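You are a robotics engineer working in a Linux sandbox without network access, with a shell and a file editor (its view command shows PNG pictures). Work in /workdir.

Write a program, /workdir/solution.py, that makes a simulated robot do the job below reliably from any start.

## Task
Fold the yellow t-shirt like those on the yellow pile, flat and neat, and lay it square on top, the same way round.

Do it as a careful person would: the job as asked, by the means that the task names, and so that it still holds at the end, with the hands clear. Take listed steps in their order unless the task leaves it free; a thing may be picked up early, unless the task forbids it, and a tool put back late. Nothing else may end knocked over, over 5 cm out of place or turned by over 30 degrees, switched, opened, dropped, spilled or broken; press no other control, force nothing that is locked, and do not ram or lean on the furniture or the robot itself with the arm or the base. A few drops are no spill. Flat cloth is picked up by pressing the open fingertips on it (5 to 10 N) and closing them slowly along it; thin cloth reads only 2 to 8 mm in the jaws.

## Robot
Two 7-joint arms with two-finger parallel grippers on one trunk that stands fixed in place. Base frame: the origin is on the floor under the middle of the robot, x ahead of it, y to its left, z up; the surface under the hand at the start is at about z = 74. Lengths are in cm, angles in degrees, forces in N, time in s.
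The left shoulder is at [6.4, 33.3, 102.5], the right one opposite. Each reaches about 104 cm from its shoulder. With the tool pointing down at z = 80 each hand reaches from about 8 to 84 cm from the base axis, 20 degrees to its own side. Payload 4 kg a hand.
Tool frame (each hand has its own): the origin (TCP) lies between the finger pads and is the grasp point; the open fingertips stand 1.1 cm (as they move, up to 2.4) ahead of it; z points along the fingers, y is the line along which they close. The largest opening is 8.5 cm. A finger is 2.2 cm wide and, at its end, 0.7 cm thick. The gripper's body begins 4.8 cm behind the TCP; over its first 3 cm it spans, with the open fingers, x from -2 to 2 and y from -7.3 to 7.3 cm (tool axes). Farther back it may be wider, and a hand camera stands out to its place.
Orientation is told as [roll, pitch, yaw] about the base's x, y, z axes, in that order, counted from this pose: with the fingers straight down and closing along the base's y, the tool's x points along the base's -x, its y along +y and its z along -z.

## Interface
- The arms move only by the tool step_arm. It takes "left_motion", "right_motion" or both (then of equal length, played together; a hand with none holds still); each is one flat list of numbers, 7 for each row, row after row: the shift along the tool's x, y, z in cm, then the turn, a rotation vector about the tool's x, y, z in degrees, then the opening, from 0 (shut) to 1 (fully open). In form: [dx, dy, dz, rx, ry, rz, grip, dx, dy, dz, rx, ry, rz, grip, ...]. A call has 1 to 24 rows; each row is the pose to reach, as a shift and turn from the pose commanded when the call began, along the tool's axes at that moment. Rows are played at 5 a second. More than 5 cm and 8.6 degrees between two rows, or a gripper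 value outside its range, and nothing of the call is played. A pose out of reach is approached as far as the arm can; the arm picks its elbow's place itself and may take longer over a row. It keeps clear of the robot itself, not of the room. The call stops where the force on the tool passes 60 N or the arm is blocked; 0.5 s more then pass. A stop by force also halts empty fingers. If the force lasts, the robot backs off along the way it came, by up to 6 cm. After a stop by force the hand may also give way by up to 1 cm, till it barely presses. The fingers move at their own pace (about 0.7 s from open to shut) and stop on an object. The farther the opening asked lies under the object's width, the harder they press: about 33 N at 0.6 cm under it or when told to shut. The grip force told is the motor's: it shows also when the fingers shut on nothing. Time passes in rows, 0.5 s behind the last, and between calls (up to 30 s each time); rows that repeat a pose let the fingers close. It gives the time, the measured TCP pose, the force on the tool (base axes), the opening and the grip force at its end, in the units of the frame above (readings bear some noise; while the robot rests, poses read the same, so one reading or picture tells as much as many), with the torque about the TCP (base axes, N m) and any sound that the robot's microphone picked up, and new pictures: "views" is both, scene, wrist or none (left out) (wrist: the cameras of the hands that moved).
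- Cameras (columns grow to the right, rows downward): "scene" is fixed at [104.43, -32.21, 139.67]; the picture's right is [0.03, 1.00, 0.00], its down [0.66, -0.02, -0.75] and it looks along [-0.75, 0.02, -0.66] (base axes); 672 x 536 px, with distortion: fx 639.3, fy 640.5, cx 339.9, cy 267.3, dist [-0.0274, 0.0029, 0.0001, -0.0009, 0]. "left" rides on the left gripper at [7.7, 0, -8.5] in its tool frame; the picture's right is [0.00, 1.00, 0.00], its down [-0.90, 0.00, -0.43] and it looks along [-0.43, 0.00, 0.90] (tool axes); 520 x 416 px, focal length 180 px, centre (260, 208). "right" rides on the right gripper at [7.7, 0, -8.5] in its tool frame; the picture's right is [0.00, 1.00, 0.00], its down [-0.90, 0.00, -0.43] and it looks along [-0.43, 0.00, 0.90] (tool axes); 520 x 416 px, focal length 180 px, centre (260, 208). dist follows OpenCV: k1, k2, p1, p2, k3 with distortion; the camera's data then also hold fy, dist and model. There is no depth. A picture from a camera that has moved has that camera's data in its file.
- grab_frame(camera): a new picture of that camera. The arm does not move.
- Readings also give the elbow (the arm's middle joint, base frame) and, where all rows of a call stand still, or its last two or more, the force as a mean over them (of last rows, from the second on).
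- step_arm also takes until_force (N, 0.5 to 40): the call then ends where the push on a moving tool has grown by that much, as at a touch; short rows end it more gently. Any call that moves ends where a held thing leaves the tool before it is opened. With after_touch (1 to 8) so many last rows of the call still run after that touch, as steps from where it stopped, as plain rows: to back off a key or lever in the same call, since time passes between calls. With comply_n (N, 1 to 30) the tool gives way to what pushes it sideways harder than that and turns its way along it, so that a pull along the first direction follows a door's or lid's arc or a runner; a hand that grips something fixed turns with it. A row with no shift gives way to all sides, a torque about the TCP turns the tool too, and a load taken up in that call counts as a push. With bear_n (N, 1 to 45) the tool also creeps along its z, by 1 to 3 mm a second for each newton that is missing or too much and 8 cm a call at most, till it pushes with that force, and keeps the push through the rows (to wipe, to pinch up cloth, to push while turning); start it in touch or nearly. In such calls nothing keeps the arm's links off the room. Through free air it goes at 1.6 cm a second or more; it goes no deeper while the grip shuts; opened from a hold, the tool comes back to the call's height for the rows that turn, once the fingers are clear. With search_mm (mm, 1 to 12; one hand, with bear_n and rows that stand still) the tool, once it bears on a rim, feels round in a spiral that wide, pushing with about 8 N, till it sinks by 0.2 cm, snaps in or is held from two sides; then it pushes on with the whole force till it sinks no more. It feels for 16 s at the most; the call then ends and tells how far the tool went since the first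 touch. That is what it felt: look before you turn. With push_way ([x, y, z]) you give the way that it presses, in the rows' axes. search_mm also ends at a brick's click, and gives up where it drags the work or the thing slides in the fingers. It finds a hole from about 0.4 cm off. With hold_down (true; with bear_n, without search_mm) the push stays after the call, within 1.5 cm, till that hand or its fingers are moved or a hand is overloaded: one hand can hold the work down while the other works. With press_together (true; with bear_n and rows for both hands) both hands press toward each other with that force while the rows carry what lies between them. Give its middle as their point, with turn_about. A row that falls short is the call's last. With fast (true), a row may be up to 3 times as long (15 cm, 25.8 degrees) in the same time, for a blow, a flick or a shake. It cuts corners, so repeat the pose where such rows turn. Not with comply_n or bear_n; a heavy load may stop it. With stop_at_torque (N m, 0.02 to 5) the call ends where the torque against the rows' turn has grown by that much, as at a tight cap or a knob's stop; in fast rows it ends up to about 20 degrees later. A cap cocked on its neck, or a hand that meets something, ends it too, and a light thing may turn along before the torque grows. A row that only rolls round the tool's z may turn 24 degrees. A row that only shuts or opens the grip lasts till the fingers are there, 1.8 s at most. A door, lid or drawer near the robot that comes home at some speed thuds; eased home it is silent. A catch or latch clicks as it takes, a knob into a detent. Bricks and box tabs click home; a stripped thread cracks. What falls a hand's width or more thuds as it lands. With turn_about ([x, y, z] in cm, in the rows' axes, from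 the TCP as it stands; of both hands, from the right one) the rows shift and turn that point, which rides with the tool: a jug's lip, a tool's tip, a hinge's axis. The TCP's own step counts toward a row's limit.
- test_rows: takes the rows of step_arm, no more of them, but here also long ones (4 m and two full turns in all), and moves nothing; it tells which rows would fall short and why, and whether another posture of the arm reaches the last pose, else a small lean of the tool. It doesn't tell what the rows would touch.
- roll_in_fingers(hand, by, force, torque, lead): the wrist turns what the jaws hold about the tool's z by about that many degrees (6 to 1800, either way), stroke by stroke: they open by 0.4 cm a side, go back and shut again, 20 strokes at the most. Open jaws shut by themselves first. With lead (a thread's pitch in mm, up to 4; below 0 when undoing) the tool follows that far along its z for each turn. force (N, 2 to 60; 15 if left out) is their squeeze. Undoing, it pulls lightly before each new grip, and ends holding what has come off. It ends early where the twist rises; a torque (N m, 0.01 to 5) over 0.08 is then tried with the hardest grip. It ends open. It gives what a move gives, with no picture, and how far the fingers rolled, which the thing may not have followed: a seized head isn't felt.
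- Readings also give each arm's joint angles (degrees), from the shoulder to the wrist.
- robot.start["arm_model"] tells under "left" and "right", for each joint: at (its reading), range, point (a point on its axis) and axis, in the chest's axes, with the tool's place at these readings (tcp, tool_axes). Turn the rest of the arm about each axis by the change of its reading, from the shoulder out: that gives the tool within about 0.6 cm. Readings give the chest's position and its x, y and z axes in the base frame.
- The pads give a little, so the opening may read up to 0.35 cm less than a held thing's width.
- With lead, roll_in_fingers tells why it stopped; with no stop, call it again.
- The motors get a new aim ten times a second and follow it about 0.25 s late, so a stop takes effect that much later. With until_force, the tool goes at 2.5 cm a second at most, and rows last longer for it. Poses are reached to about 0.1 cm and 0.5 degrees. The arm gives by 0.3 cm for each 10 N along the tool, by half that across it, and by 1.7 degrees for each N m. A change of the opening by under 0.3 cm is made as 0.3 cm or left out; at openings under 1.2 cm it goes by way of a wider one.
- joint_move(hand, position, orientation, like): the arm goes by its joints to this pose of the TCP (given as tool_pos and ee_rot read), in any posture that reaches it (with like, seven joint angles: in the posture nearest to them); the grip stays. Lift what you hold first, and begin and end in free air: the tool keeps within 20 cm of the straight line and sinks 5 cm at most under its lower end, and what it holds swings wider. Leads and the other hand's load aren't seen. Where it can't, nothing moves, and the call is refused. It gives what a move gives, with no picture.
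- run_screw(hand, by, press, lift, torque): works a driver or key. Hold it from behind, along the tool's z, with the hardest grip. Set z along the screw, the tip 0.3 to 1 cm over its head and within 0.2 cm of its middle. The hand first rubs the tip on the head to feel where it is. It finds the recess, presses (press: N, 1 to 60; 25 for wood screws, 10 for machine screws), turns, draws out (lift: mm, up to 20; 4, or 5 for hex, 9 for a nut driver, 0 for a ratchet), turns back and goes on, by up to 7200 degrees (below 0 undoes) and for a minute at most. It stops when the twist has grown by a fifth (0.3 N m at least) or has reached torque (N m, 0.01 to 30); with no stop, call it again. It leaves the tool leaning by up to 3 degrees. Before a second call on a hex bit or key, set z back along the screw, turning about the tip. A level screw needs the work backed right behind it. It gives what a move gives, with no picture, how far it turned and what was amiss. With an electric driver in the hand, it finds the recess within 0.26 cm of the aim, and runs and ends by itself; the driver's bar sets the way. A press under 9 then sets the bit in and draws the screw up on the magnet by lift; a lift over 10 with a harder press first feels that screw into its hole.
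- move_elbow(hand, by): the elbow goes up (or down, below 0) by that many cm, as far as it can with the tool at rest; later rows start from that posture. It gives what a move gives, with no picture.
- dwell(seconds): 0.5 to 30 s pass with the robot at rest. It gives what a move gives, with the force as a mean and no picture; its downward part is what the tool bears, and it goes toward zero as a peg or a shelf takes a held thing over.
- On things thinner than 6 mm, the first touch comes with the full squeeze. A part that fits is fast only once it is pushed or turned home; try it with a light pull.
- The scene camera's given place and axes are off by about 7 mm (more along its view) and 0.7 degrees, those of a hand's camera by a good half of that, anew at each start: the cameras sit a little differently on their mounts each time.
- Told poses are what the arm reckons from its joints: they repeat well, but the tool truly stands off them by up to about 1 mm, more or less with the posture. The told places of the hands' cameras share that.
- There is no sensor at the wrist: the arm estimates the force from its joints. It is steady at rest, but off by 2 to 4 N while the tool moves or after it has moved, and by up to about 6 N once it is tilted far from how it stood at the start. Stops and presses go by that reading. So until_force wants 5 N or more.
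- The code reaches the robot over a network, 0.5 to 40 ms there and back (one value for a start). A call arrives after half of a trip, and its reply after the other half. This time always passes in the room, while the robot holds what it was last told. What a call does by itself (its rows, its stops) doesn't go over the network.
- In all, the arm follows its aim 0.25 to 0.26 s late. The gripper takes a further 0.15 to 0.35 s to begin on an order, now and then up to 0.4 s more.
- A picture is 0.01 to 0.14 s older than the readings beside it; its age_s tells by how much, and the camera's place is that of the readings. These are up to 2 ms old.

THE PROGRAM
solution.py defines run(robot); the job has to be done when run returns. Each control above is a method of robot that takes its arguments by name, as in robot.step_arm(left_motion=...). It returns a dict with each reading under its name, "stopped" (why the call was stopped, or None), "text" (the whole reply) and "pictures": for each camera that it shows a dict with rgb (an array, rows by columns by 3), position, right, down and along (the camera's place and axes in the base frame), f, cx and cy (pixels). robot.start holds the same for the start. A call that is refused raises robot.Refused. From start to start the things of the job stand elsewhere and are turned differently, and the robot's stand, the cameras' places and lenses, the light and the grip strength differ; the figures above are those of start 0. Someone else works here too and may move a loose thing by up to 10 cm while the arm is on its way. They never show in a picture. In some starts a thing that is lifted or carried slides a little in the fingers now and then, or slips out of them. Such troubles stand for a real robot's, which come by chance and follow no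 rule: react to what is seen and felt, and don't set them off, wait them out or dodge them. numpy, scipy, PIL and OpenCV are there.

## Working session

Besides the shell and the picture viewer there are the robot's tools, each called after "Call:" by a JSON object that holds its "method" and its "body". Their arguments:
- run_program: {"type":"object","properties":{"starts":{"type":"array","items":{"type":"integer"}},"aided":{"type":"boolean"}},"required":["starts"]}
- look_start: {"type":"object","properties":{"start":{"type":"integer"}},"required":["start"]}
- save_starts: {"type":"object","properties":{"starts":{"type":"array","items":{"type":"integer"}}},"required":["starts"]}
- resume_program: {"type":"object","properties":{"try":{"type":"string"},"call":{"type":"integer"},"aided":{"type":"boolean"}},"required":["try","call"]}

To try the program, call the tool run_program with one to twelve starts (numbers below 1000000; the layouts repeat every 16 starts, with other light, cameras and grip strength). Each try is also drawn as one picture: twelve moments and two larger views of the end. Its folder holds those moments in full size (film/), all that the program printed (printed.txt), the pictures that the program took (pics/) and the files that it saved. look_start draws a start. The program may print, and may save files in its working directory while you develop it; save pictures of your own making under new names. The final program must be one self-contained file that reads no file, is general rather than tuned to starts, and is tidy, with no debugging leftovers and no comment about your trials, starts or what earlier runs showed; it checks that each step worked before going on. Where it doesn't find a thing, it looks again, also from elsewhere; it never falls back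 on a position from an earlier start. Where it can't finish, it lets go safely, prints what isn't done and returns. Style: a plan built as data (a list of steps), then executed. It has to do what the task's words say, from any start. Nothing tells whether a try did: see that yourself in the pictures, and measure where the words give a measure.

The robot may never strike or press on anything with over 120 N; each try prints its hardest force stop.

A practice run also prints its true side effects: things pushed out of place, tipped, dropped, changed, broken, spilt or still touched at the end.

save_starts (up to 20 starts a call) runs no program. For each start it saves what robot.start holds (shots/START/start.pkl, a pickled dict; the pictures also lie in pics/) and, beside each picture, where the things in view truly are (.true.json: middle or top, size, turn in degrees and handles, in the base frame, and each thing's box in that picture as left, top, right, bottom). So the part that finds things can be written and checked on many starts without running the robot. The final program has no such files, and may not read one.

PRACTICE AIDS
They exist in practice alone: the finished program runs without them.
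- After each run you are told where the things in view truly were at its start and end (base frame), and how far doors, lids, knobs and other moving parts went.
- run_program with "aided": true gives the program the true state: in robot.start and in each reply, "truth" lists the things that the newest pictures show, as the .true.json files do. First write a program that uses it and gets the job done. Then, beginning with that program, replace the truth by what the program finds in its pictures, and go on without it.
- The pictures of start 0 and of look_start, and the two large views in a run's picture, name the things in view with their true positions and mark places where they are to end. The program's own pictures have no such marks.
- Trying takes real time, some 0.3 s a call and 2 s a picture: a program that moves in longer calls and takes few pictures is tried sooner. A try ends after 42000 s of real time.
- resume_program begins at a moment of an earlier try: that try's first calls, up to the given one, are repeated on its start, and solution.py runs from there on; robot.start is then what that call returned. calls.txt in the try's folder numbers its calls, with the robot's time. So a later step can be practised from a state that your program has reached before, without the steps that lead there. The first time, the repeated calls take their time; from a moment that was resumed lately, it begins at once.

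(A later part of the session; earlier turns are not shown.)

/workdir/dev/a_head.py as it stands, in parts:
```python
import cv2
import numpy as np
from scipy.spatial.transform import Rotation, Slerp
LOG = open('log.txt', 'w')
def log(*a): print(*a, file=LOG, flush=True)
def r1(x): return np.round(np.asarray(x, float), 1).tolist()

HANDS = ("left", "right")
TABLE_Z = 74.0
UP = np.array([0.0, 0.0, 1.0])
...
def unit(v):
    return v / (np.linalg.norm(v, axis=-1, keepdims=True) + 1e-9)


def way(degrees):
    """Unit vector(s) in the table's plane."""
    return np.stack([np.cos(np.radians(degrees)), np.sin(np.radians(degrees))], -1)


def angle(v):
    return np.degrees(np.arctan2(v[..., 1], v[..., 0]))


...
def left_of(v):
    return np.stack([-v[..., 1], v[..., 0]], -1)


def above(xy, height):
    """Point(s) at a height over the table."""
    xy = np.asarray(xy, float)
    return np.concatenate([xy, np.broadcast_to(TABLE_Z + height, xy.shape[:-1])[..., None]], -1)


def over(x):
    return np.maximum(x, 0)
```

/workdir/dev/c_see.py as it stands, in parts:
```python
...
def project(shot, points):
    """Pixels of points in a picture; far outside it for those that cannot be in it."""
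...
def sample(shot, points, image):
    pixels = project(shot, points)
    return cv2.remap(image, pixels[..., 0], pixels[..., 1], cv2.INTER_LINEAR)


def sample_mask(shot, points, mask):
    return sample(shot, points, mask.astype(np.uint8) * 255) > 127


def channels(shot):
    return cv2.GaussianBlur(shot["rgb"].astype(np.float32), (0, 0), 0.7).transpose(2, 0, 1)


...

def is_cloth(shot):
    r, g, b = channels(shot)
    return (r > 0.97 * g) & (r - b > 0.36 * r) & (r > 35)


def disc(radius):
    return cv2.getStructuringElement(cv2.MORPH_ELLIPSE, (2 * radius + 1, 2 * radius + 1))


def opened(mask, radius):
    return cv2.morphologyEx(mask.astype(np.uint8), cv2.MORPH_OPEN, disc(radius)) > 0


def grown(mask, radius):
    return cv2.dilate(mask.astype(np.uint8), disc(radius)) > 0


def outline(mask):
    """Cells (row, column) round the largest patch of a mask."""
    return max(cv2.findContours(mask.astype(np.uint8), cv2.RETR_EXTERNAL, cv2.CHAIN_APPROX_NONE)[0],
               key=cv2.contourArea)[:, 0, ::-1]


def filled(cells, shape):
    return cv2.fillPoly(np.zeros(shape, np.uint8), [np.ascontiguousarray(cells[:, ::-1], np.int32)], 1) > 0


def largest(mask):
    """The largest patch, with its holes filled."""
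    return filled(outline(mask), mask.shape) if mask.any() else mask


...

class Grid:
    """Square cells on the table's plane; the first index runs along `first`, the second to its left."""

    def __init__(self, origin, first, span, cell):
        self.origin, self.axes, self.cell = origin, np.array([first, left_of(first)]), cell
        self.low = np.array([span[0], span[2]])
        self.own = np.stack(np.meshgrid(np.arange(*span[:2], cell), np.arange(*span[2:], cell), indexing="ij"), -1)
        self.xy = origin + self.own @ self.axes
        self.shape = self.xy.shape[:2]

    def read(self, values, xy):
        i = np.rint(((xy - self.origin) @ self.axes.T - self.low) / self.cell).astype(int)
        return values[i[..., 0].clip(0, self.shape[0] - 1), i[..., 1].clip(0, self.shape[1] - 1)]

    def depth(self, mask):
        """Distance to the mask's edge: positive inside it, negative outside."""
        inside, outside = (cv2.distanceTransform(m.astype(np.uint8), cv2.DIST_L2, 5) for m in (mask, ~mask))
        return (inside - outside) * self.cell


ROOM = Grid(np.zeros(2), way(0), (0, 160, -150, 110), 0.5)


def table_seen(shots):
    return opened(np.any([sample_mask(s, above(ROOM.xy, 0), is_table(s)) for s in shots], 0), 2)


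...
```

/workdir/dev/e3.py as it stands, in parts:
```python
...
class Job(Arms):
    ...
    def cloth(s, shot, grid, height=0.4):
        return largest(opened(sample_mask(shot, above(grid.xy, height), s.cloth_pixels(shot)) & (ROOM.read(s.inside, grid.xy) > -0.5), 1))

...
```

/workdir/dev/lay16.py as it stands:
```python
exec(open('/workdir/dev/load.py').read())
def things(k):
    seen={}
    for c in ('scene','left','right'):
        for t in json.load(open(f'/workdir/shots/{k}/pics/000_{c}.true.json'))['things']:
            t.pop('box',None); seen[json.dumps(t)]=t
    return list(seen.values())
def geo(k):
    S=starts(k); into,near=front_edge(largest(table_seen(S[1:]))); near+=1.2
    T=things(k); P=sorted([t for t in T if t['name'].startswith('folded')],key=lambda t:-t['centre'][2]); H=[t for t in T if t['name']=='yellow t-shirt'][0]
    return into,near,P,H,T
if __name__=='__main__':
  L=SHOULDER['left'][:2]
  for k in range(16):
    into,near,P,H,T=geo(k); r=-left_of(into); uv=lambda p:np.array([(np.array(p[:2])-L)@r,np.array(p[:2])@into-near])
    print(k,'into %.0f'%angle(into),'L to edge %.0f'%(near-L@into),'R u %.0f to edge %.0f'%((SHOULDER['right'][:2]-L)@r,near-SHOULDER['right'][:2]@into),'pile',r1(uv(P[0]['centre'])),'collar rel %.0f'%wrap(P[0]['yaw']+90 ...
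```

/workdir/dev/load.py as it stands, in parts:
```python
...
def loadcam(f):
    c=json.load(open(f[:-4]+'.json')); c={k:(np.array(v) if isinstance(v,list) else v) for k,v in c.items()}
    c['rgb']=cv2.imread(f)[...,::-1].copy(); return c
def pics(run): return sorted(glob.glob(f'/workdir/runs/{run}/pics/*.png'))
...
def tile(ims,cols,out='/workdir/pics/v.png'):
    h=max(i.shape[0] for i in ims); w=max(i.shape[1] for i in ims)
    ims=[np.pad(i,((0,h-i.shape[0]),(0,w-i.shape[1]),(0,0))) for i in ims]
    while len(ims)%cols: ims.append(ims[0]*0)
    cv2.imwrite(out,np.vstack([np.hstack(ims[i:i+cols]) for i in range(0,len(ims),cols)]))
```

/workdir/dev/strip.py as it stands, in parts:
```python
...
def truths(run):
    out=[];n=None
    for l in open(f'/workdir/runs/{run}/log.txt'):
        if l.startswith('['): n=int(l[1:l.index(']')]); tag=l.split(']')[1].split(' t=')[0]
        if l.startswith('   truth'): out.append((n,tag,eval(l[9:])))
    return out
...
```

View /workdir/pics/v.png

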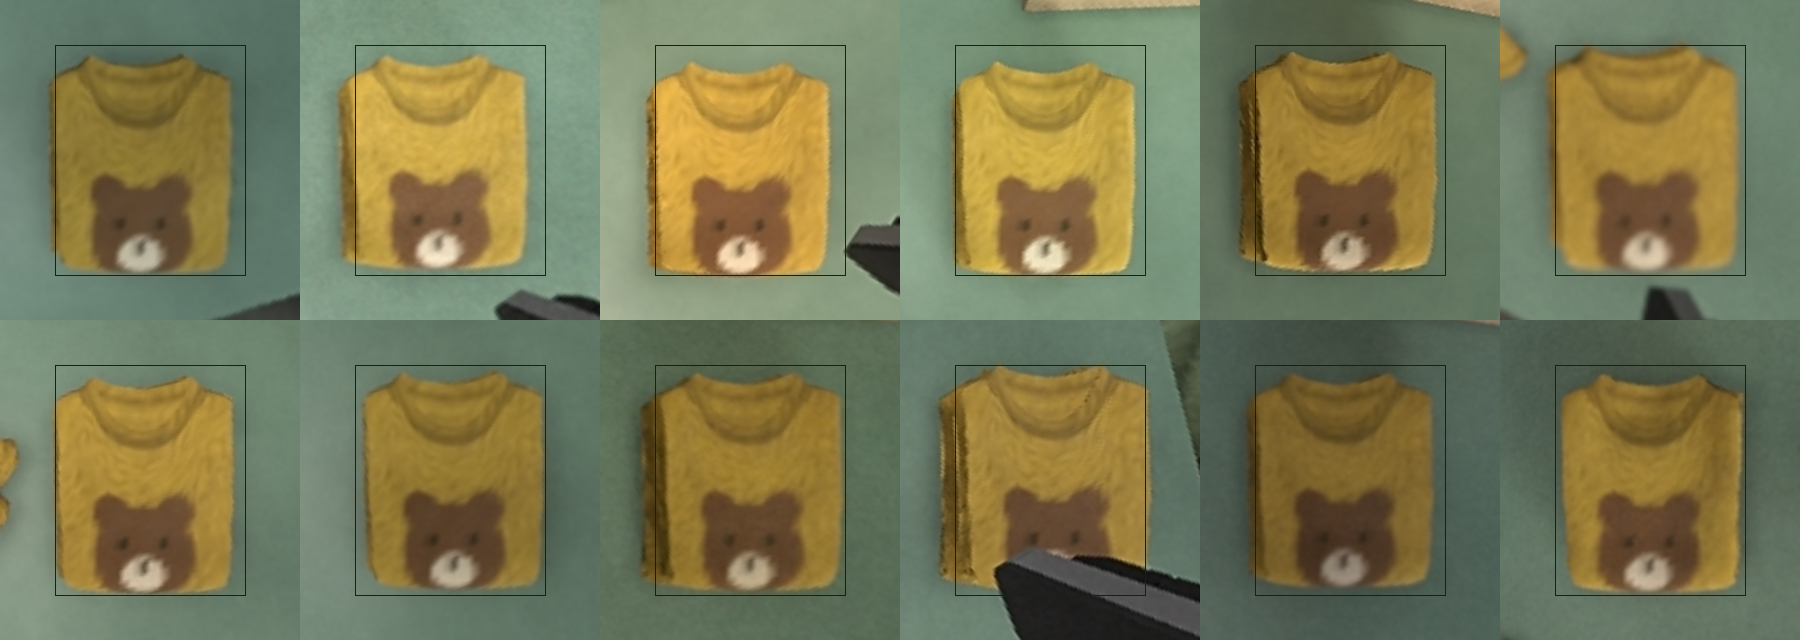

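```bash
cd /workdir; mkdir -p dev/old5; cp dev/a_head.py dev/b_arm.py dev/c_see.py dev/e3.py dev/old5/
python3 - <<'EOF'
import re
p='/workdir/dev/a_head.py'; s=open(p).read()
s=s.replace("""import cv2
import numpy as np
from scipy.spatial.transform import Rotation, Slerp
LOG = open('log.txt', 'w')
def log(*a): print(*a, file=LOG, flush=True)
def r1(x): return np.round(np.asarray(x, float), 1).tolist()
""","""import cv2
import numpy as np
from scipy.ndimage import map_coordinates
from scipy.optimize import least_squares
from scipy.spatial.transform import Rotation, Slerp
LOG = open('log.txt', 'w')  #dev
def log(*a): print(*a, file=LOG, flush=True)  #dev
def r1(x): return np.round(np.asarray(x, float), 1).tolist()  #dev
""")
s=s.replace('''def over(x):
    return np.maximum(x, 0)
''','''def over(x):
    return np.maximum(x, 0)


def apart(a, b):
    return np.linalg.norm(a - b, axis=-1)


class Frame:
    """A garment's own axes on the table: y runs toward the collar, x to the right of that."""

    def __init__(self, origin, up):
        self.origin, self.up, self.right = origin, up, -left_of(up)

    def at(self, x, y):
        return self.origin + np.multiply.outer(x, self.right) + np.multiply.outer(y, self.up)

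    def own(self, xy):
        return (xy - self.origin) @ self.right, (xy - self.origin) @ self.up


class Setback(Exception):
    """A step did not work out; the text says how."""
''')
open(p,'w').write(s)

p='/workdir/dev/c_see.py'; s=open(p).read()
old=s[s.index('def is_cloth'):s.index('def disc')]
s=s.replace(old,'''def is_dyed(shot):
    """Pixels of the shirts' strong yellow or of the print's brown."""
    r, g, b = channels(shot)
    return opened((r > 0.97 * g) & (r - b > 0.45 * r) & (r > 30), 1)


def is_print(shot):
    r, g, b = channels(shot)
    dyed, redness = is_dyed(shot), (r - g) / (np.abs(r - b) + 1)
    return opened(dyed & (redness > np.percentile(redness[dyed], 30) + 0.13), 1) if dyed.any() else dyed


def is_cloth(shot):
    """Dyed pixels with their blurred rim and the pale spot inside the print."""
    r, g, b = channels(shot)
    dyed = is_dyed(shot)
    return dyed | grown(dyed, 1) & (r - b > 0.3 * r) | grown(is_print(shot), 12) & (r > g) & (r - b > 0.1 * r) & (r > 110)


''')
old=s[s.index('class Grid'):s.index('def table_seen')]
s=s.replace(old,'''class Grid:
    """Square cells on the table's plane, from the corner `low` to the corner `high`."""

    def __init__(self, low, high, cell):
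        self.low, self.cell = np.array(low, float), cell
        self.xy = np.stack(np.meshgrid(*(np.arange(a, b, cell) for a, b in zip(low, high)), indexing="ij"), -1)

    def read(self, values, xy):
        cells = np.moveaxis((xy - self.low) / self.cell, -1, 0)
        return map_coordinates(values, cells.reshape(2, -1), float, 1, "nearest").reshape(cells.shape[1:])

    def depth(self, mask):
        """Distance to the mask's edge: positive inside it, negative outside."""
        inside, outside = (cv2.distanceTransform(m.astype(np.uint8), cv2.DIST_L2, 5) for m in (mask, ~mask))
        return (inside - outside + 0.5 - mask) * self.cell


ROOM = Grid((0, -150), (160, 110), 0.5)


''')
s+='''

# ---------------------------------------------------------------- garments seen from above

BODY, LENGTH, NECK = 15.7, 44.8, 5.3            # the shirt: half its width, its length, half its collar
SHIRT = np.array([(BODY, 0), (BODY, 15), (BODY, 29), (21, 27), (24, 35), (14.2, 41.9), (NECK, LENGTH)])
CREASE = 0.045                                  # shading that marks a wrinkle


def both_sides(*strokes):
    """Points along strokes (start, end, count) and along their mirror images, as x and y."""
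    half = np.concatenate([np.linspace(*stroke) for stroke in strokes])
    return np.concatenate([half, half * (-1, 1)]).T


def flat_shape():
    """The outline of the spread shirt, without its sleeves."""
    return both_sides(((1, 0), (13, 0), 5), ((BODY, 3), (BODY, 24), 8), ((11.5, 42.7), (NECK, LENGTH - 0.4), 4),
                      ((3, LENGTH - 1.5), (1, LENGTH - 1.8), 2))


def folded_shape(width, length):
    """The outline of the shirt with its sides folded in."""
    return both_sides(((1, 0), (width / 2 - 2, 0), 4), ((width / 2, 2), (width / 2, length - 4), 8),
                      ((7.5, length - 1.7), (NECK - 0.5, length - 0.2), 3), ((3, length - 0.9), (1, length - 1.1), 2))


class View:
    """The cloth round a place as a picture shows it, mapped onto the level at which it lies."""

    def __init__(self, shot, centre, height, allowed, radius=45):
        self.grid = Grid(centre - radius, centre + radius, 0.25)
        level = above(self.grid.xy, height)
        self.mask = largest(opened(sample_mask(shot, level, is_cloth(shot) & allowed), 1))
        if self.mask.sum() * self.grid.cell ** 2 < 15:
            raise Setback("no cloth is in view")
        self.print = sample_mask(shot, level, is_print(shot)) & self.mask
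        self.light = np.log(sample(shot, level, channels(shot)[1]) + 5)
        self.depth = cv2.GaussianBlur(self.grid.depth(self.mask), (0, 0), 1.2)
        self.points, self.rim = self.grid.xy[self.mask], self.grid.xy[tuple(outline(self.mask).T)]
        self.centre = self.points.mean(0)

    def area(self, mask):
        return mask.sum() * self.grid.cell ** 2

    def fit(self, shape, frame, size=()):
        """The frame and size with which a shape lies on the cloth's edge, and how far the cloth passes its points."""
        def misfit(values):
            return self.grid.read(self.depth, Frame(values[:2], way(values[2])).at(*shape(*values[3:])))

        found = least_squares(misfit, [*frame.origin, angle(frame.up), *size], loss="soft_l1", f_scale=0.5, max_nfev=40)
        return Frame(found.x[:2], way(found.x[2])), found.x[3:], found.fun

    def best_fit(self, shape, frames, size=()):
        return min((self.fit(shape, frame, size) for frame in frames), key=lambda fit: np.abs(fit[2]).mean())

    def wrinkles(self, frame, width, low, high):
        """The share of a patch of plain cloth that is shaded by wrinkles."""
        x, y = frame.own(self.grid.xy)
        plain = ((self.depth > 1.2) & ~grown(largest(self.print), 5)).astype(np.float32)
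        fine, broad = (cv2.GaussianBlur(self.light * plain, (0, 0), s) / (cv2.GaussianBlur(plain, (0, 0), s) + 1e-6)
                       for s in (2, 8))
        patch = (plain > 0) & (np.abs(x) < width / 2) & (y > low) & (y < high)
        return (np.abs(fine - broad) > CREASE)[patch].mean() if patch.any() else 1.0

    def grip(self, scores):
        """The point of the rim that scores best, and the direction from there into the cloth."""
        point = self.rim[np.argmax(scores)]
        return point, unit(self.points[apart(self.points, point) < 4].mean(0) - point)

    def sharpness(self):
        """For each point of the rim, how little cloth lies round it."""
        share = cv2.filter2D(self.mask.astype(np.float32), -1, disc(12) / disc(12).sum())
        return 1 - self.grid.read(share, self.rim)

    def side(self, frame, sign, ys):
        """How far the cloth reaches to one side of the frame's middle line at these heights y."""
        x, y = frame.own(self.rim)
        return np.array([(sign * x[np.abs(y - at) < 0.5]).max(initial=0) for at in ys])
'''
open(p,'w').write(s)
EOF
cat > /tmp/t.py <<'EOF'
exec(open('/workdir/dev/lay16.py').read().split("if __name__")[0])
exec(open('/workdir/dev/strip.py').read().split('\n',1)[1])
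import time
ims=[]
for k in (1,2,3,4,5,8,10,13):
    run=f'005_start{k}'; T=[t for t in truths(run) if 'look' in t[1]]; into,near,P,H,_=geo(k)
    R=[f for f in pics(run) if 'right.png' in f][4:]; c=loadcam(R[1]); t=T[1][2]
    p=P[0]; pf=Frame(np.array(p['centre'][:2]),way(p['yaw']+90))
    box=np.array([above(pf.at(i*10.5,j*12.5),z) for i in(-1,1) for j in(-1,1) for z in(0,6.5)])
    al=~filled(cv2.convexHull(project(c,box).astype(np.int32))[:,0,::-1],c['rgb'].shape[:2])
    t0=time.time(); V=View(c,np.array(t['corners'])[:,:2].mean(0),.4,al); t1=time.time()
    ups=way(angle(into)+np.arange(0,360,90)); f,_,res=V.best_fit(flat_shape,[Frame(V.centre-23*u,u) for u in ups]); t2=time.time()
    r=res.reshape(2,-1)
    print(k,'area %.0f bear %.0f'%(V.area(V.mask),V.area(V.print)),'mean %.2f'%np.abs(res).mean(),'hem',r1([r[:,:5].min(),r[:,:5].max()]),'side',r1([r[:,5:13].min(),r[:,5:13].max()]),'top',r1([r[:,13:].min(),r[:,13:].max()]),'wr %.3f'%V.wrinkles(f,27,2,37),'neck x %.1f'%f.own(np.array(t['neck'][:2]))[0],'t %.2f %.2f'%(t1-t0,t2-t1))
    im=sample(c,above(V.grid.xy,.4),c['rgb'])[...,::-1].copy(); im[tuple(outline(V.mask).T)]=(255,0,0); im[V.print&~opened(V.print,0)]=0
    im[V.print]=im[V.print]//2+np.uint8([0,0,100])
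    for q in f.at(*flat_shape()): i,j=((q-V.grid.low)/.25).astype(int); cv2.circle(im,(j,i),2,(0,0,255),-1)
    ims.append(im[30:-30,30:-30])
tile(ims,4)
EOF
python3 /tmp/t.py
```

```text
1 area 1106 bear 58 mean 1.82 hem [-2.3, -0.5] side [-3.3, -0.4] top [-4.7, -0.0] wr 0.165 neck x 0.4 t 0.04 0.05
2 area 851 bear 35 mean 2.93 hem [-5.9, 0.8] side [-5.9, 1.9] top [-10.1, -0.6] wr 0.362 neck x 3.4 t 0.04 0.05
3 area 1099 bear 54 mean 1.97 hem [-4.7, -1.6] side [-4.3, 1.9] top [-3.6, -0.3] wr 0.183 neck x -8.0 t 0.04 0.06
4 area 1398 bear 72 mean 0.60 hem [-1.3, 0.2] side [-1.5, 0.4] top [-2.0, 0.2] wr 0.243 neck x 0.0 t 0.04 0.04
5 area 1481 bear 67 mean 0.53 hem [-2.9, 0.2] side [-0.0, 0.7] top [-1.5, 0.7] wr 0.012 neck x 0.4 t 0.04 0.04
8 area 1358 bear 66 mean 0.58 hem [-1.0, -0.3] side [-0.3, 0.2] top [-2.0, 0.1] wr 0.032 neck x -0.2 t 0.04 0.06
10 area 1352 bear 72 mean 1.00 hem [-3.9, 0.4] side [-1.5, 1.1] top [-2.3, 0.3] wr 0.146 neck x -0.9 t 0.04 0.05
13 area 945 bear 62 mean 2.83 hem [-6.6, -2.2] side [-5.0, -1.2] top [-3.6, -1.8] wr 0.360 neck x 5.3 t 0.04 0.07
```

View /workdir/pics/v.png

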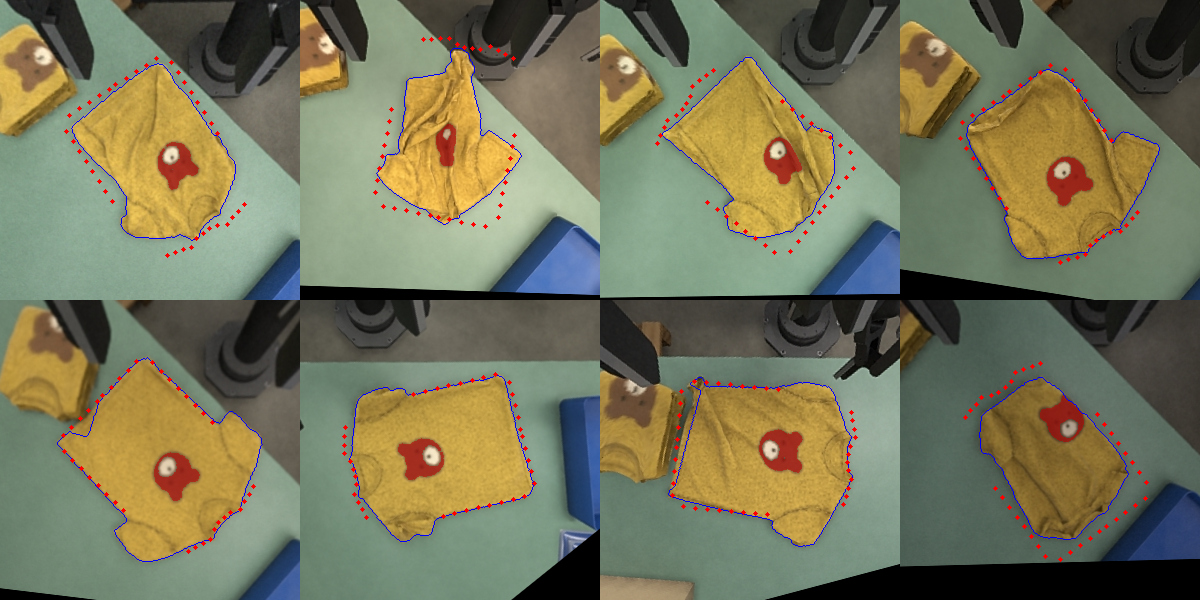

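```bash
cd /workdir && ls -la dev runs | head -120 && cat dev/a_head.py
```

```text
dev:
total 144
drwxr-xr-x 4 agent agent  4096 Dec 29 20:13 .
drwxr-xr-x 7 agent agent  4096 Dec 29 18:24 ..
-rw-r--r-- 1 agent agent  1725 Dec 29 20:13 a_head.py
-rw-r--r-- 1 agent agent 12985 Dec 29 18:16 b_arm.py
-rw-r--r-- 1 agent agent  5708 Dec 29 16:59 base.py
-rw-r--r-- 1 agent agent  8613 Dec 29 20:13 c_see.py
-rw-r--r-- 1 agent agent  3861 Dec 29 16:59 e2.py
-rw-r--r-- 1 agent agent 18016 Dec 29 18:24 e3.py
-rw-r--r-- 1 agent agent   299 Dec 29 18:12 key.py
-rw-r--r-- 1 agent agent  1087 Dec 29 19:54 lay16.py
-rw-r--r-- 1 agent agent  3680 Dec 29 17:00 lib.py
-rw-r--r-- 1 agent agent   884 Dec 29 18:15 load.py
-rw-r--r-- 1 agent agent   454 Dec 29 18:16 mall.sh
-rw-r--r-- 1 agent agent  6009 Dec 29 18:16 mock.py
-rw-r--r-- 1 agent agent   813 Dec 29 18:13 mockrun.py
drwxr-xr-x 2 agent agent  4096 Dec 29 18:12 old
drwxr-xr-x 2 agent agent  4096 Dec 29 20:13 old5
-rw-r--r-- 1 agent agent  1124 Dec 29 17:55 ortho.py
-rw-r--r-- 1 agent agent  2944 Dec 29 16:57 see.py
-rw-r--r-- 1 agent agent   688 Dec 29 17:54 sheet.py
-rw-r--r-- 1 agent agent  1390 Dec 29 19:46 strip.py
-rw-r--r-- 1 agent agent  1140 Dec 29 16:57 t1.py
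-rw-r--r-- 1 agent agent  1554 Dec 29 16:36 topmap.py
-rw-r--r-- 1 agent agent  6614 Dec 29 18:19 world.py

runs:
total 124
drwxr-xr-x 31 agent agent 4096 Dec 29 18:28 .
drwxr-xr-x  7 agent agent 4096 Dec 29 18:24 ..
drwxr-xr-x  4 agent agent 4096 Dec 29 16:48 002_start10
drwxr-xr-x  4 agent agent 4096 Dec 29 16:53 003_start10
drwxr-xr-x  4 agent agent 4096 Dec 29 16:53 003_start11
drwxr-xr-x  4 agent agent 4096 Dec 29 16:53 003_start2
drwxr-xr-x  4 agent agent 4096 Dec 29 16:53 003_start3
drwxr-xr-x  4 agent agent 4096 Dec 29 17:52 004_start1
drwxr-xr-x  4 agent agent 4096 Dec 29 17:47 004_start10
drwxr-xr-x  4 agent agent 4096 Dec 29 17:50 004_start11
drwxr-xr-x  4 agent agent 4096 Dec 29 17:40 004_start12
drwxr-xr-x  4 agent agent 4096 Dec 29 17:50 004_start13
drwxr-xr-x  4 agent agent 4096 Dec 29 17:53 004_start14
drwxr-xr-x  4 agent agent 4096 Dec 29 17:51 004_start2
drwxr-xr-x  4 agent agent 4096 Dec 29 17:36 004_start3
drwxr-xr-x  4 agent agent 4096 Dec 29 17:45 004_start4
drwxr-xr-x  4 agent agent 4096 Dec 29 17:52 004_start7
drwxr-xr-x  4 agent agent 4096 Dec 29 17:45 004_start8
drwxr-xr-x  4 agent agent 4096 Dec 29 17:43 004_start9
drwxr-xr-x  4 agent agent 4096 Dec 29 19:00 005_start0
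drwxr-xr-x  4 agent agent 4096 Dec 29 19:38 005_start1
drwxr-xr-x  4 agent agent 4096 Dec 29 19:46 005_start10
drwxr-xr-x  4 agent agent 4096 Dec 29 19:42 005_start13
drwxr-xr-x  4 agent agent 4096 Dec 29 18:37 005_start15
drwxr-xr-x  4 agent agent 4096 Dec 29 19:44 005_start2
drwxr-xr-x  4 agent agent 4096 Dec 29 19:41 005_start3
drwxr-xr-x  4 agent agent 4096 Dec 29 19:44 005_start4
drwxr-xr-x  4 agent agent 4096 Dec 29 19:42 005_start5
drwxr-xr-x  4 agent agent 4096 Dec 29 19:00 005_start6
drwxr-xr-x  4 agent agent 4096 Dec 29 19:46 005_start8
drwxr-xr-x  4 agent agent 4096 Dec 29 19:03 005_start9
import cv2
import numpy as np
from scipy.ndimage import map_coordinates
from scipy.optimize import least_squares
from scipy.spatial.transform import Rotation, Slerp
LOG = open('log.txt', 'w')  #dev
def log(*a): print(*a, file=LOG, flush=True)  #dev
def r1(x): return np.round(np.asarray(x, float), 1).tolist()  #dev

HANDS = ("left", "right")
TABLE_Z = 74.0
UP = np.array([0.0, 0.0, 1.0])


# ---------------------------------------------------------------- plane geometry

def unit(v):
    return v / (np.linalg.norm(v, axis=-1, keepdims=True) + 1e-9)


def way(degrees):
    """Unit vector(s) in the table's plane."""
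    return np.stack([np.cos(np.radians(degrees)), np.sin(np.radians(degrees))], -1)


def angle(v):
    return np.degrees(np.arctan2(v[..., 1], v[..., 0]))


def wrap(degrees):
    return (degrees + 180) % 360 - 180


def left_of(v):
    return np.stack([-v[..., 1], v[..., 0]], -1)


def above(xy, height):
    """Point(s) at a height over the table."""
    xy = np.asarray(xy, float)
    return np.concatenate([xy, np.broadcast_to(TABLE_Z + height, xy.shape[:-1])[..., None]], -1)


def over(x):
    return np.maximum(x, 0)


def apart(a, b):
    return np.linalg.norm(a - b, axis=-1)


class Frame:
    """A garment's own axes on the table: y runs toward the collar, x to the right of that."""

    def __init__(self, origin, up):
        self.origin, self.up, self.right = origin, up, -left_of(up)

    def at(self, x, y):
        return self.origin + np.multiply.outer(x, self.right) + np.multiply.outer(y, self.up)

    def own(self, xy):
        return (xy - self.origin) @ self.right, (xy - self.origin) @ self.up


class Setback(Exception):
    """A step did not work out; the text says how."""
```

```bash
cd /workdir && cat dev/b_arm.py
```

```text
# ---------------------------------------------------------------- the arms

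SHOULDER = {"left": np.array([6.2, 33.1, 102.5]), "right": np.array([6.2, -33.1, 102.5])}
UPPER_ARM, FOREARM, HAND = 42.1, 31.4, 33.3     # the hand: from the wrist to the fingertips
TIP = 2.3                                       # nearly shut fingertips stand this far ahead of the TCP
FULL_OPEN = 8.5
CAMERA = np.array([7.7, 0.0, -8.5 - TIP])       # from the fingertips, in the tool's axes
BULK = np.array([[0, 0, -2, 1.8], [0, 3.5, -7, 2.5], [0, -3.5, -7, 2.5], [0, 0, -13, 5], [0, 0, -22, 5],
                 [0, 0, -33, 6], [7.5, 2, -12, 2.5], [7.5, -2, -12, 2.5], [-3.5, 0, -12, 3]])  # balls
RADII = np.r_[BULK[:, 3], [5.5] * 7]


def tool(heading, lean=0.0):
    """Tool axes: the camera faces along the heading, and the fingers lean that way."""
    heading, lean = np.broadcast_arrays(np.radians(heading), np.radians(lean))
    ahead = np.stack([np.cos(heading), np.sin(heading), 0 * heading], -1)
    sine, cosine = np.sin(lean)[..., None], np.cos(lean)[..., None]
    return np.stack([cosine * ahead + sine * UP, np.cross(ahead, UP), sine * ahead - cosine * UP], -1)


def heading_of(axes):
    return angle(axes[:2, 1]) + 90


def bearing(hand, point):
    return angle(np.asarray(point)[..., :2] - SHOULDER[hand][:2])


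def arm_joints(hand, tip, fingers):
    """Wrist and (raised) elbow for fingertips at `tip` that point along `fingers`."""
    wrist = tip - HAND * fingers
    line = wrist - SHOULDER[hand]
    far = np.linalg.norm(line, axis=-1, keepdims=True)
    out = line / far
    run = np.clip((far ** 2 + UPPER_ARM ** 2 - FOREARM ** 2) / (2 * far), -UPPER_ARM, UPPER_ARM)
    rise = np.sqrt(UPPER_ARM ** 2 - run ** 2)
    return wrist, SHOULDER[hand] + run * out + rise * unit(UP - out * out[..., 2:])


def strain(hand, tip, fingers):
    """Above zero where the arm cannot take this pose."""
    wrist, elbow = arm_joints(hand, tip, fingers)
    far = np.linalg.norm(wrist - SHOULDER[hand], axis=-1)
    bend = np.degrees(np.arccos(np.clip((unit(wrist - elbow) * fingers).sum(-1), -1, 1)))
    return np.max([far - 71.8, 29 - far, (bend - 111) / 3], 0)


def eased(hand, tip, axes):
    """The axes, tilted no more than the arm needs to hold the fingertips there."""
    if strain(hand, tip, axes[:, 2]) <= 0:
        return axes
    tilts = np.arange(-90, 100, 0.5)
    turns = Rotation.from_rotvec(np.outer(tilts, np.r_[way(bearing(hand, tip) - 90), 0]), degrees=True)
    best = np.argmin(1000 * over(strain(hand, tip, turns.apply(axes[:, 2]))) + np.abs(tilts))
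    return turns[best].as_matrix() @ axes


def lean_table():
    leans = np.array(sorted(range(-20, 92, 2), key=abs))
    out, height = np.meshgrid(np.arange(0.5, 120), np.arange(0, 72, 2), indexing="ij")
    tip = above(np.stack([out, 0 * out], -1) + SHOULDER["left"][:2], height)[:, :, None]
    fingers = np.stack([np.sin(np.radians(leans)), 0 * leans, -np.cos(np.radians(leans))], -1)
    fine = strain("left", tip, fingers) <= -0.5
    return np.where(fine.any(-1), leans[fine.argmax(-1)], 180)


LEANS = lean_table()


def lean_needed(hand, xy, height):
    """Least lean with which the hand reaches these places; 180 where it cannot."""
    out = np.linalg.norm(xy - SHOULDER[hand][:2], axis=-1)
    return LEANS[np.minimum(out, 119).astype(int), int(min(height, 70) / 2)]


def effort(hand, xy, height=0):
    """A cost for working at these places, which rises steeply toward the end of the reach."""
    lean = np.abs(lean_needed(hand, xy, height))
    if height > 8:
        return over(lean - 60) / 10 + 100 * (lean > 84)
    return (lean / 30) ** 2 + over(lean - 42) / 2 + 100 * (lean > 54)


def body(hand, tip, axes):
    """The centres of the balls (see RADII) that fill gripper and arm."""
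    wrist, elbow = arm_joints(hand, tip, axes[..., 2])
    links = [wrist + share * (elbow - wrist) for share in (1 / 3, 2 / 3, 1)]
    links += [elbow + share * (SHOULDER[hand] - elbow) for share in (0.25, 0.5, 0.75, 1)]
    gripper = tip[..., None, :] + np.einsum("...ij,bj->...bi", axes, BULK[:, :3])
    return np.concatenate([gripper, np.stack(links, -2)], -2)


def room_between(left, right):
    """The gap between two bodies."""
    square = (left ** 2).sum(-1)[..., None] + (right ** 2).sum(-1)[..., None, :] - 2 * left @ np.swapaxes(right, -1, -2)
    return (np.sqrt(over(square)) - RADII - RADII[:, None]).min((-1, -2))


def crowding(left_xy, right_xy, height=0):
    """A cost for the arms being in each other's way with their fingertips at these places."""
    bodies = [body(hand, above(xy, height), tool(bearing(hand, xy), np.minimum(lean_needed(hand, xy, height), 90)))
              for hand, xy in zip(HANDS, (left_xy, right_xy))]
    gap = room_between(*bodies)
    return (over(12 - gap) / 5) ** 2 + 3 * over(4 - gap)


def postures(hand, tip, headings):
    """The best few ways (costs, axes) to stand on a point with the jaws level, near one of these headings."""
    own = bearing(hand, tip)
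    head, lean = (a.ravel() for a in np.meshgrid(own + np.arange(-120, 121, 5), np.arange(-24, 56, 2)))
    axes = tool(head, lean)
    off = np.min([np.abs(wrap(head - h)) for h in headings], 0)
    stretch = np.maximum(strain(hand, tip, axes[..., 2]), strain(hand, tip + 3 * UP, axes[..., 2]))
    cost = off / 30 + np.abs(lean) / 30 + over(lean - 40) / 6 + np.abs(head - own) / 300 + 20 * over(stretch + 0.4)
    order = np.argsort(cost)
    kinds = np.unique((head // 20 * 100 + lean // 10)[order], return_index=True)[1]
    best = order[np.sort(kinds)[:30]]
    return cost[best], axes[best]


def stances(tips, headings, idle=None):
    """Tool axes for each hand on its point, with room between the arms; `idle` is the body of a hand at rest."""
    options = {hand: postures(hand, tip, headings[hand]) for hand, tip in tips.items()}
    bodies = [body(hand, tips[hand], options[hand][1]) if hand in tips else idle[None] for hand in HANDS]
    costs = [options[hand][0] if hand in tips else np.zeros(1) for hand in HANDS]
    gap = room_between(bodies[0][:, None], bodies[1][None])
    cost = costs[0][:, None] + costs[1] + over(8 - gap) / 2 + 2 * over(4 - gap)
    best = dict(zip(HANDS, np.unravel_index(np.argmin(cost), cost.shape)))
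    return {hand: options[hand][1][best[hand]] for hand in tips}


def view_pose(hand, xy, height):
    """A pose whose camera, at this height, has the place in the middle of what the fingers leave free."""
    head = bearing(hand, xy)
    for lean in range(12, 70, 2):
        axes = tool(head, lean)
        tip = above(xy - way(head) * height * np.tan(np.radians(lean - 8)), height) - axes @ CAMERA
        if strain(hand, tip, axes[:, 2]) <= -2:
            break
    return tip, axes, FULL_OPEN


class Arms:
    """Moves the fingertips of one or both hands along straight legs."""

    def __init__(self, robot):
        self.robot = robot
        self.state = dict(robot.start)
        self.opening = {hand: min(self.width(hand), FULL_OPEN) if self.width(hand) > 2 else 0.0 for hand in HANDS}
        self.calls = 0
        self.truth = None
        self.note(robot.start)

    def note(self, reply):
        self.state.update(reply)
        for t in reply.get('truth', []):
            if t['name'] == 'yellow t-shirt': self.truth = t
        return reply

    def axes(self, hand):
        turn = Rotation.from_euler("xyz", self.state[hand + "_ee_rot"], degrees=True)
        return turn.as_matrix() @ np.diag([-1.0, 1, -1])

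    def tip(self, hand):
        return np.array(self.state[hand + "_tool_pos"], float) + TIP * self.axes(hand)[:, 2]

    def width(self, hand):
        return self.state[hand + "_width"]

    def push(self, hand):
        return self.state[hand + "_force"][2]

    def picture(self, camera):
        self.calls += 1
        shot = dict(self.note(self.robot.grab_frame(camera=camera))["pictures"][camera])
        for key in ("position", "right", "down", "along"):
            shot[key] = np.array(shot[key], float)
        return shot

    def rows(self, legs, fast):
        """Cuts legs into rows. A leg maps a hand to (fingertips, axes, opening), None keeping a part;
        it may also name its least number of "rows" and its longest "step"."""
        hands = [hand for hand in HANDS if any(hand in leg for leg in legs)]
        now = {hand: (self.tip(hand), self.axes(hand), self.opening[hand]) for hand in hands}
        rows = {hand: [] for hand in hands}
        shares = np.linspace(0, 1, 21)
        for leg in legs:
            need, moves = np.full(20, leg.get("rows", 1) / 20.01), {}
            for hand in hands:
                start = now[hand]
                goal = [old if new is None else new for new, old in zip((*leg.get(hand, ()), None, None, None), start)]
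                turn = Rotation.from_matrix(goal[1] @ start[1].T).as_rotvec()
                turns = Rotation.from_matrix([start[1]] + [
                    eased(hand, start[0] + s * (goal[0] - start[0]), Rotation.from_rotvec(s * turn).as_matrix() @ start[1])
                    for s in shares[1:]])
                step = np.linalg.norm(goal[0] - start[0]) / 20 / leg.get("step", 13.5 if fast else 4.5)
                swing = np.degrees((turns[1:] * turns[:-1].inv()).magnitude()) / (24 if fast else 8)
                need = np.maximum(need, np.maximum(step, swing))
                moves[hand] = start, goal, Slerp(shares, turns)
                now[hand] = goal[0], turns[-1].as_matrix(), goal[2]
            total = np.r_[0, np.cumsum(need)]
            for s in np.interp(np.linspace(0, total[-1], int(np.ceil(total[-1])) + 1)[1:], total, shares):
                for hand, (start, goal, turns) in moves.items():
                    rows[hand].append((start[0] + s * (goal[0] - start[0]), turns(s).as_matrix(),
                                       start[2] + s * (goal[2] - start[2])))
        return rows

    def body(self, hand):
        return body(hand, self.tip(hand), self.axes(hand))

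    def clearance(self, rows):
        """The least gap between the arms along these rows."""
        return room_between(*(body(hand, *(np.array([row[i] for row in rows[hand]]) for i in (0, 1)))
                              if hand in rows else self.body(hand) for hand in HANDS)).min()

    def travel(self, goals, first=()):
        """Takes empty hands through free air, one after the other where they would meet."""
        orders = [[goals]] + [[{hand: goals[hand]} for hand in order] for order in (HANDS, HANDS[::-1]) if len(goals) > 1]
        options = []
        for order in orders:
            options.append(self.rows([*first, *order], True))
            if self.clearance(options[-1]) > 5:
                return self.play(options[-1], fast=True)
        return self.play(max(options, key=self.clearance), fast=True)

    def go(self, *legs, fast=False, **options):
        return self.play(self.rows(legs, fast), fast, **options)

    def play(self, rows, fast=False, **options):
        """Returns why the robot stopped, or None."""
        if self.clearance(rows) < 4: log('   TIGHT', self.calls + 1, round(self.clearance(rows), 1))
        if fast:
            options["fast"] = True
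        for first in range(0, len(next(iter(rows.values()))), 24):
            for hand, path in rows.items():
                here, axes, flat = np.array(self.state[hand + "_tool_pos"]), self.axes(hand), []
                for tip, turned, opening in path[first:first + 24]:
                    flat += [*(axes.T @ (tip - TIP * turned[:, 2] - here)),
                             *Rotation.from_matrix(axes.T @ turned).as_rotvec(degrees=True),
                             np.clip(opening / FULL_OPEN, 0, 1)]
                    self.opening[hand] = opening
                options[hand + "_motion"] = [float(x) for x in flat]
            self.calls += 1
            stopped = self.note(self.robot.step_arm(**options))["stopped"]
            if stopped:
                if 'until_force' not in options: log('   STOP', self.calls, stopped[:200])
                return stopped
        return None

    def half_turn(self, hand, goal):
        """A pose on the way to the goal that unwinds the wrist's last joint."""
        model = self.robot.start["arm_model"][hand]
        sense = np.sign(np.dot(model["axis"][6], model["tool_axes"][2]))
        roll = -0.6 * sense * self.state[hand + "_joint angles"][6]
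        return (self.tip(hand) + goal[0]) / 2, self.axes(hand) @ Rotation.from_euler("z", roll, degrees=True).as_matrix()

    def show(self, tag):
        st = self.state
        log(f"[{self.calls}] {tag} t={st['clock']}", *[f"\n    {h[0]}: {r1(self.tip(h))} head {wrap(heading_of(self.axes(h))):.0f} lean {np.degrees(np.arccos(min(1,-self.axes(h)[2,2]))):.0f} F{st[h+'_force']} w{st[h+'_width']} q{[round(q) for q in st[h+'_joint angles']]}" for h in HANDS])

    def tell(self):
        t = self.truth; log('   truth', {k: t.get(k) for k in ('own_corners', 'neck', 'lies_open', 'top_z', 'corners')})
```

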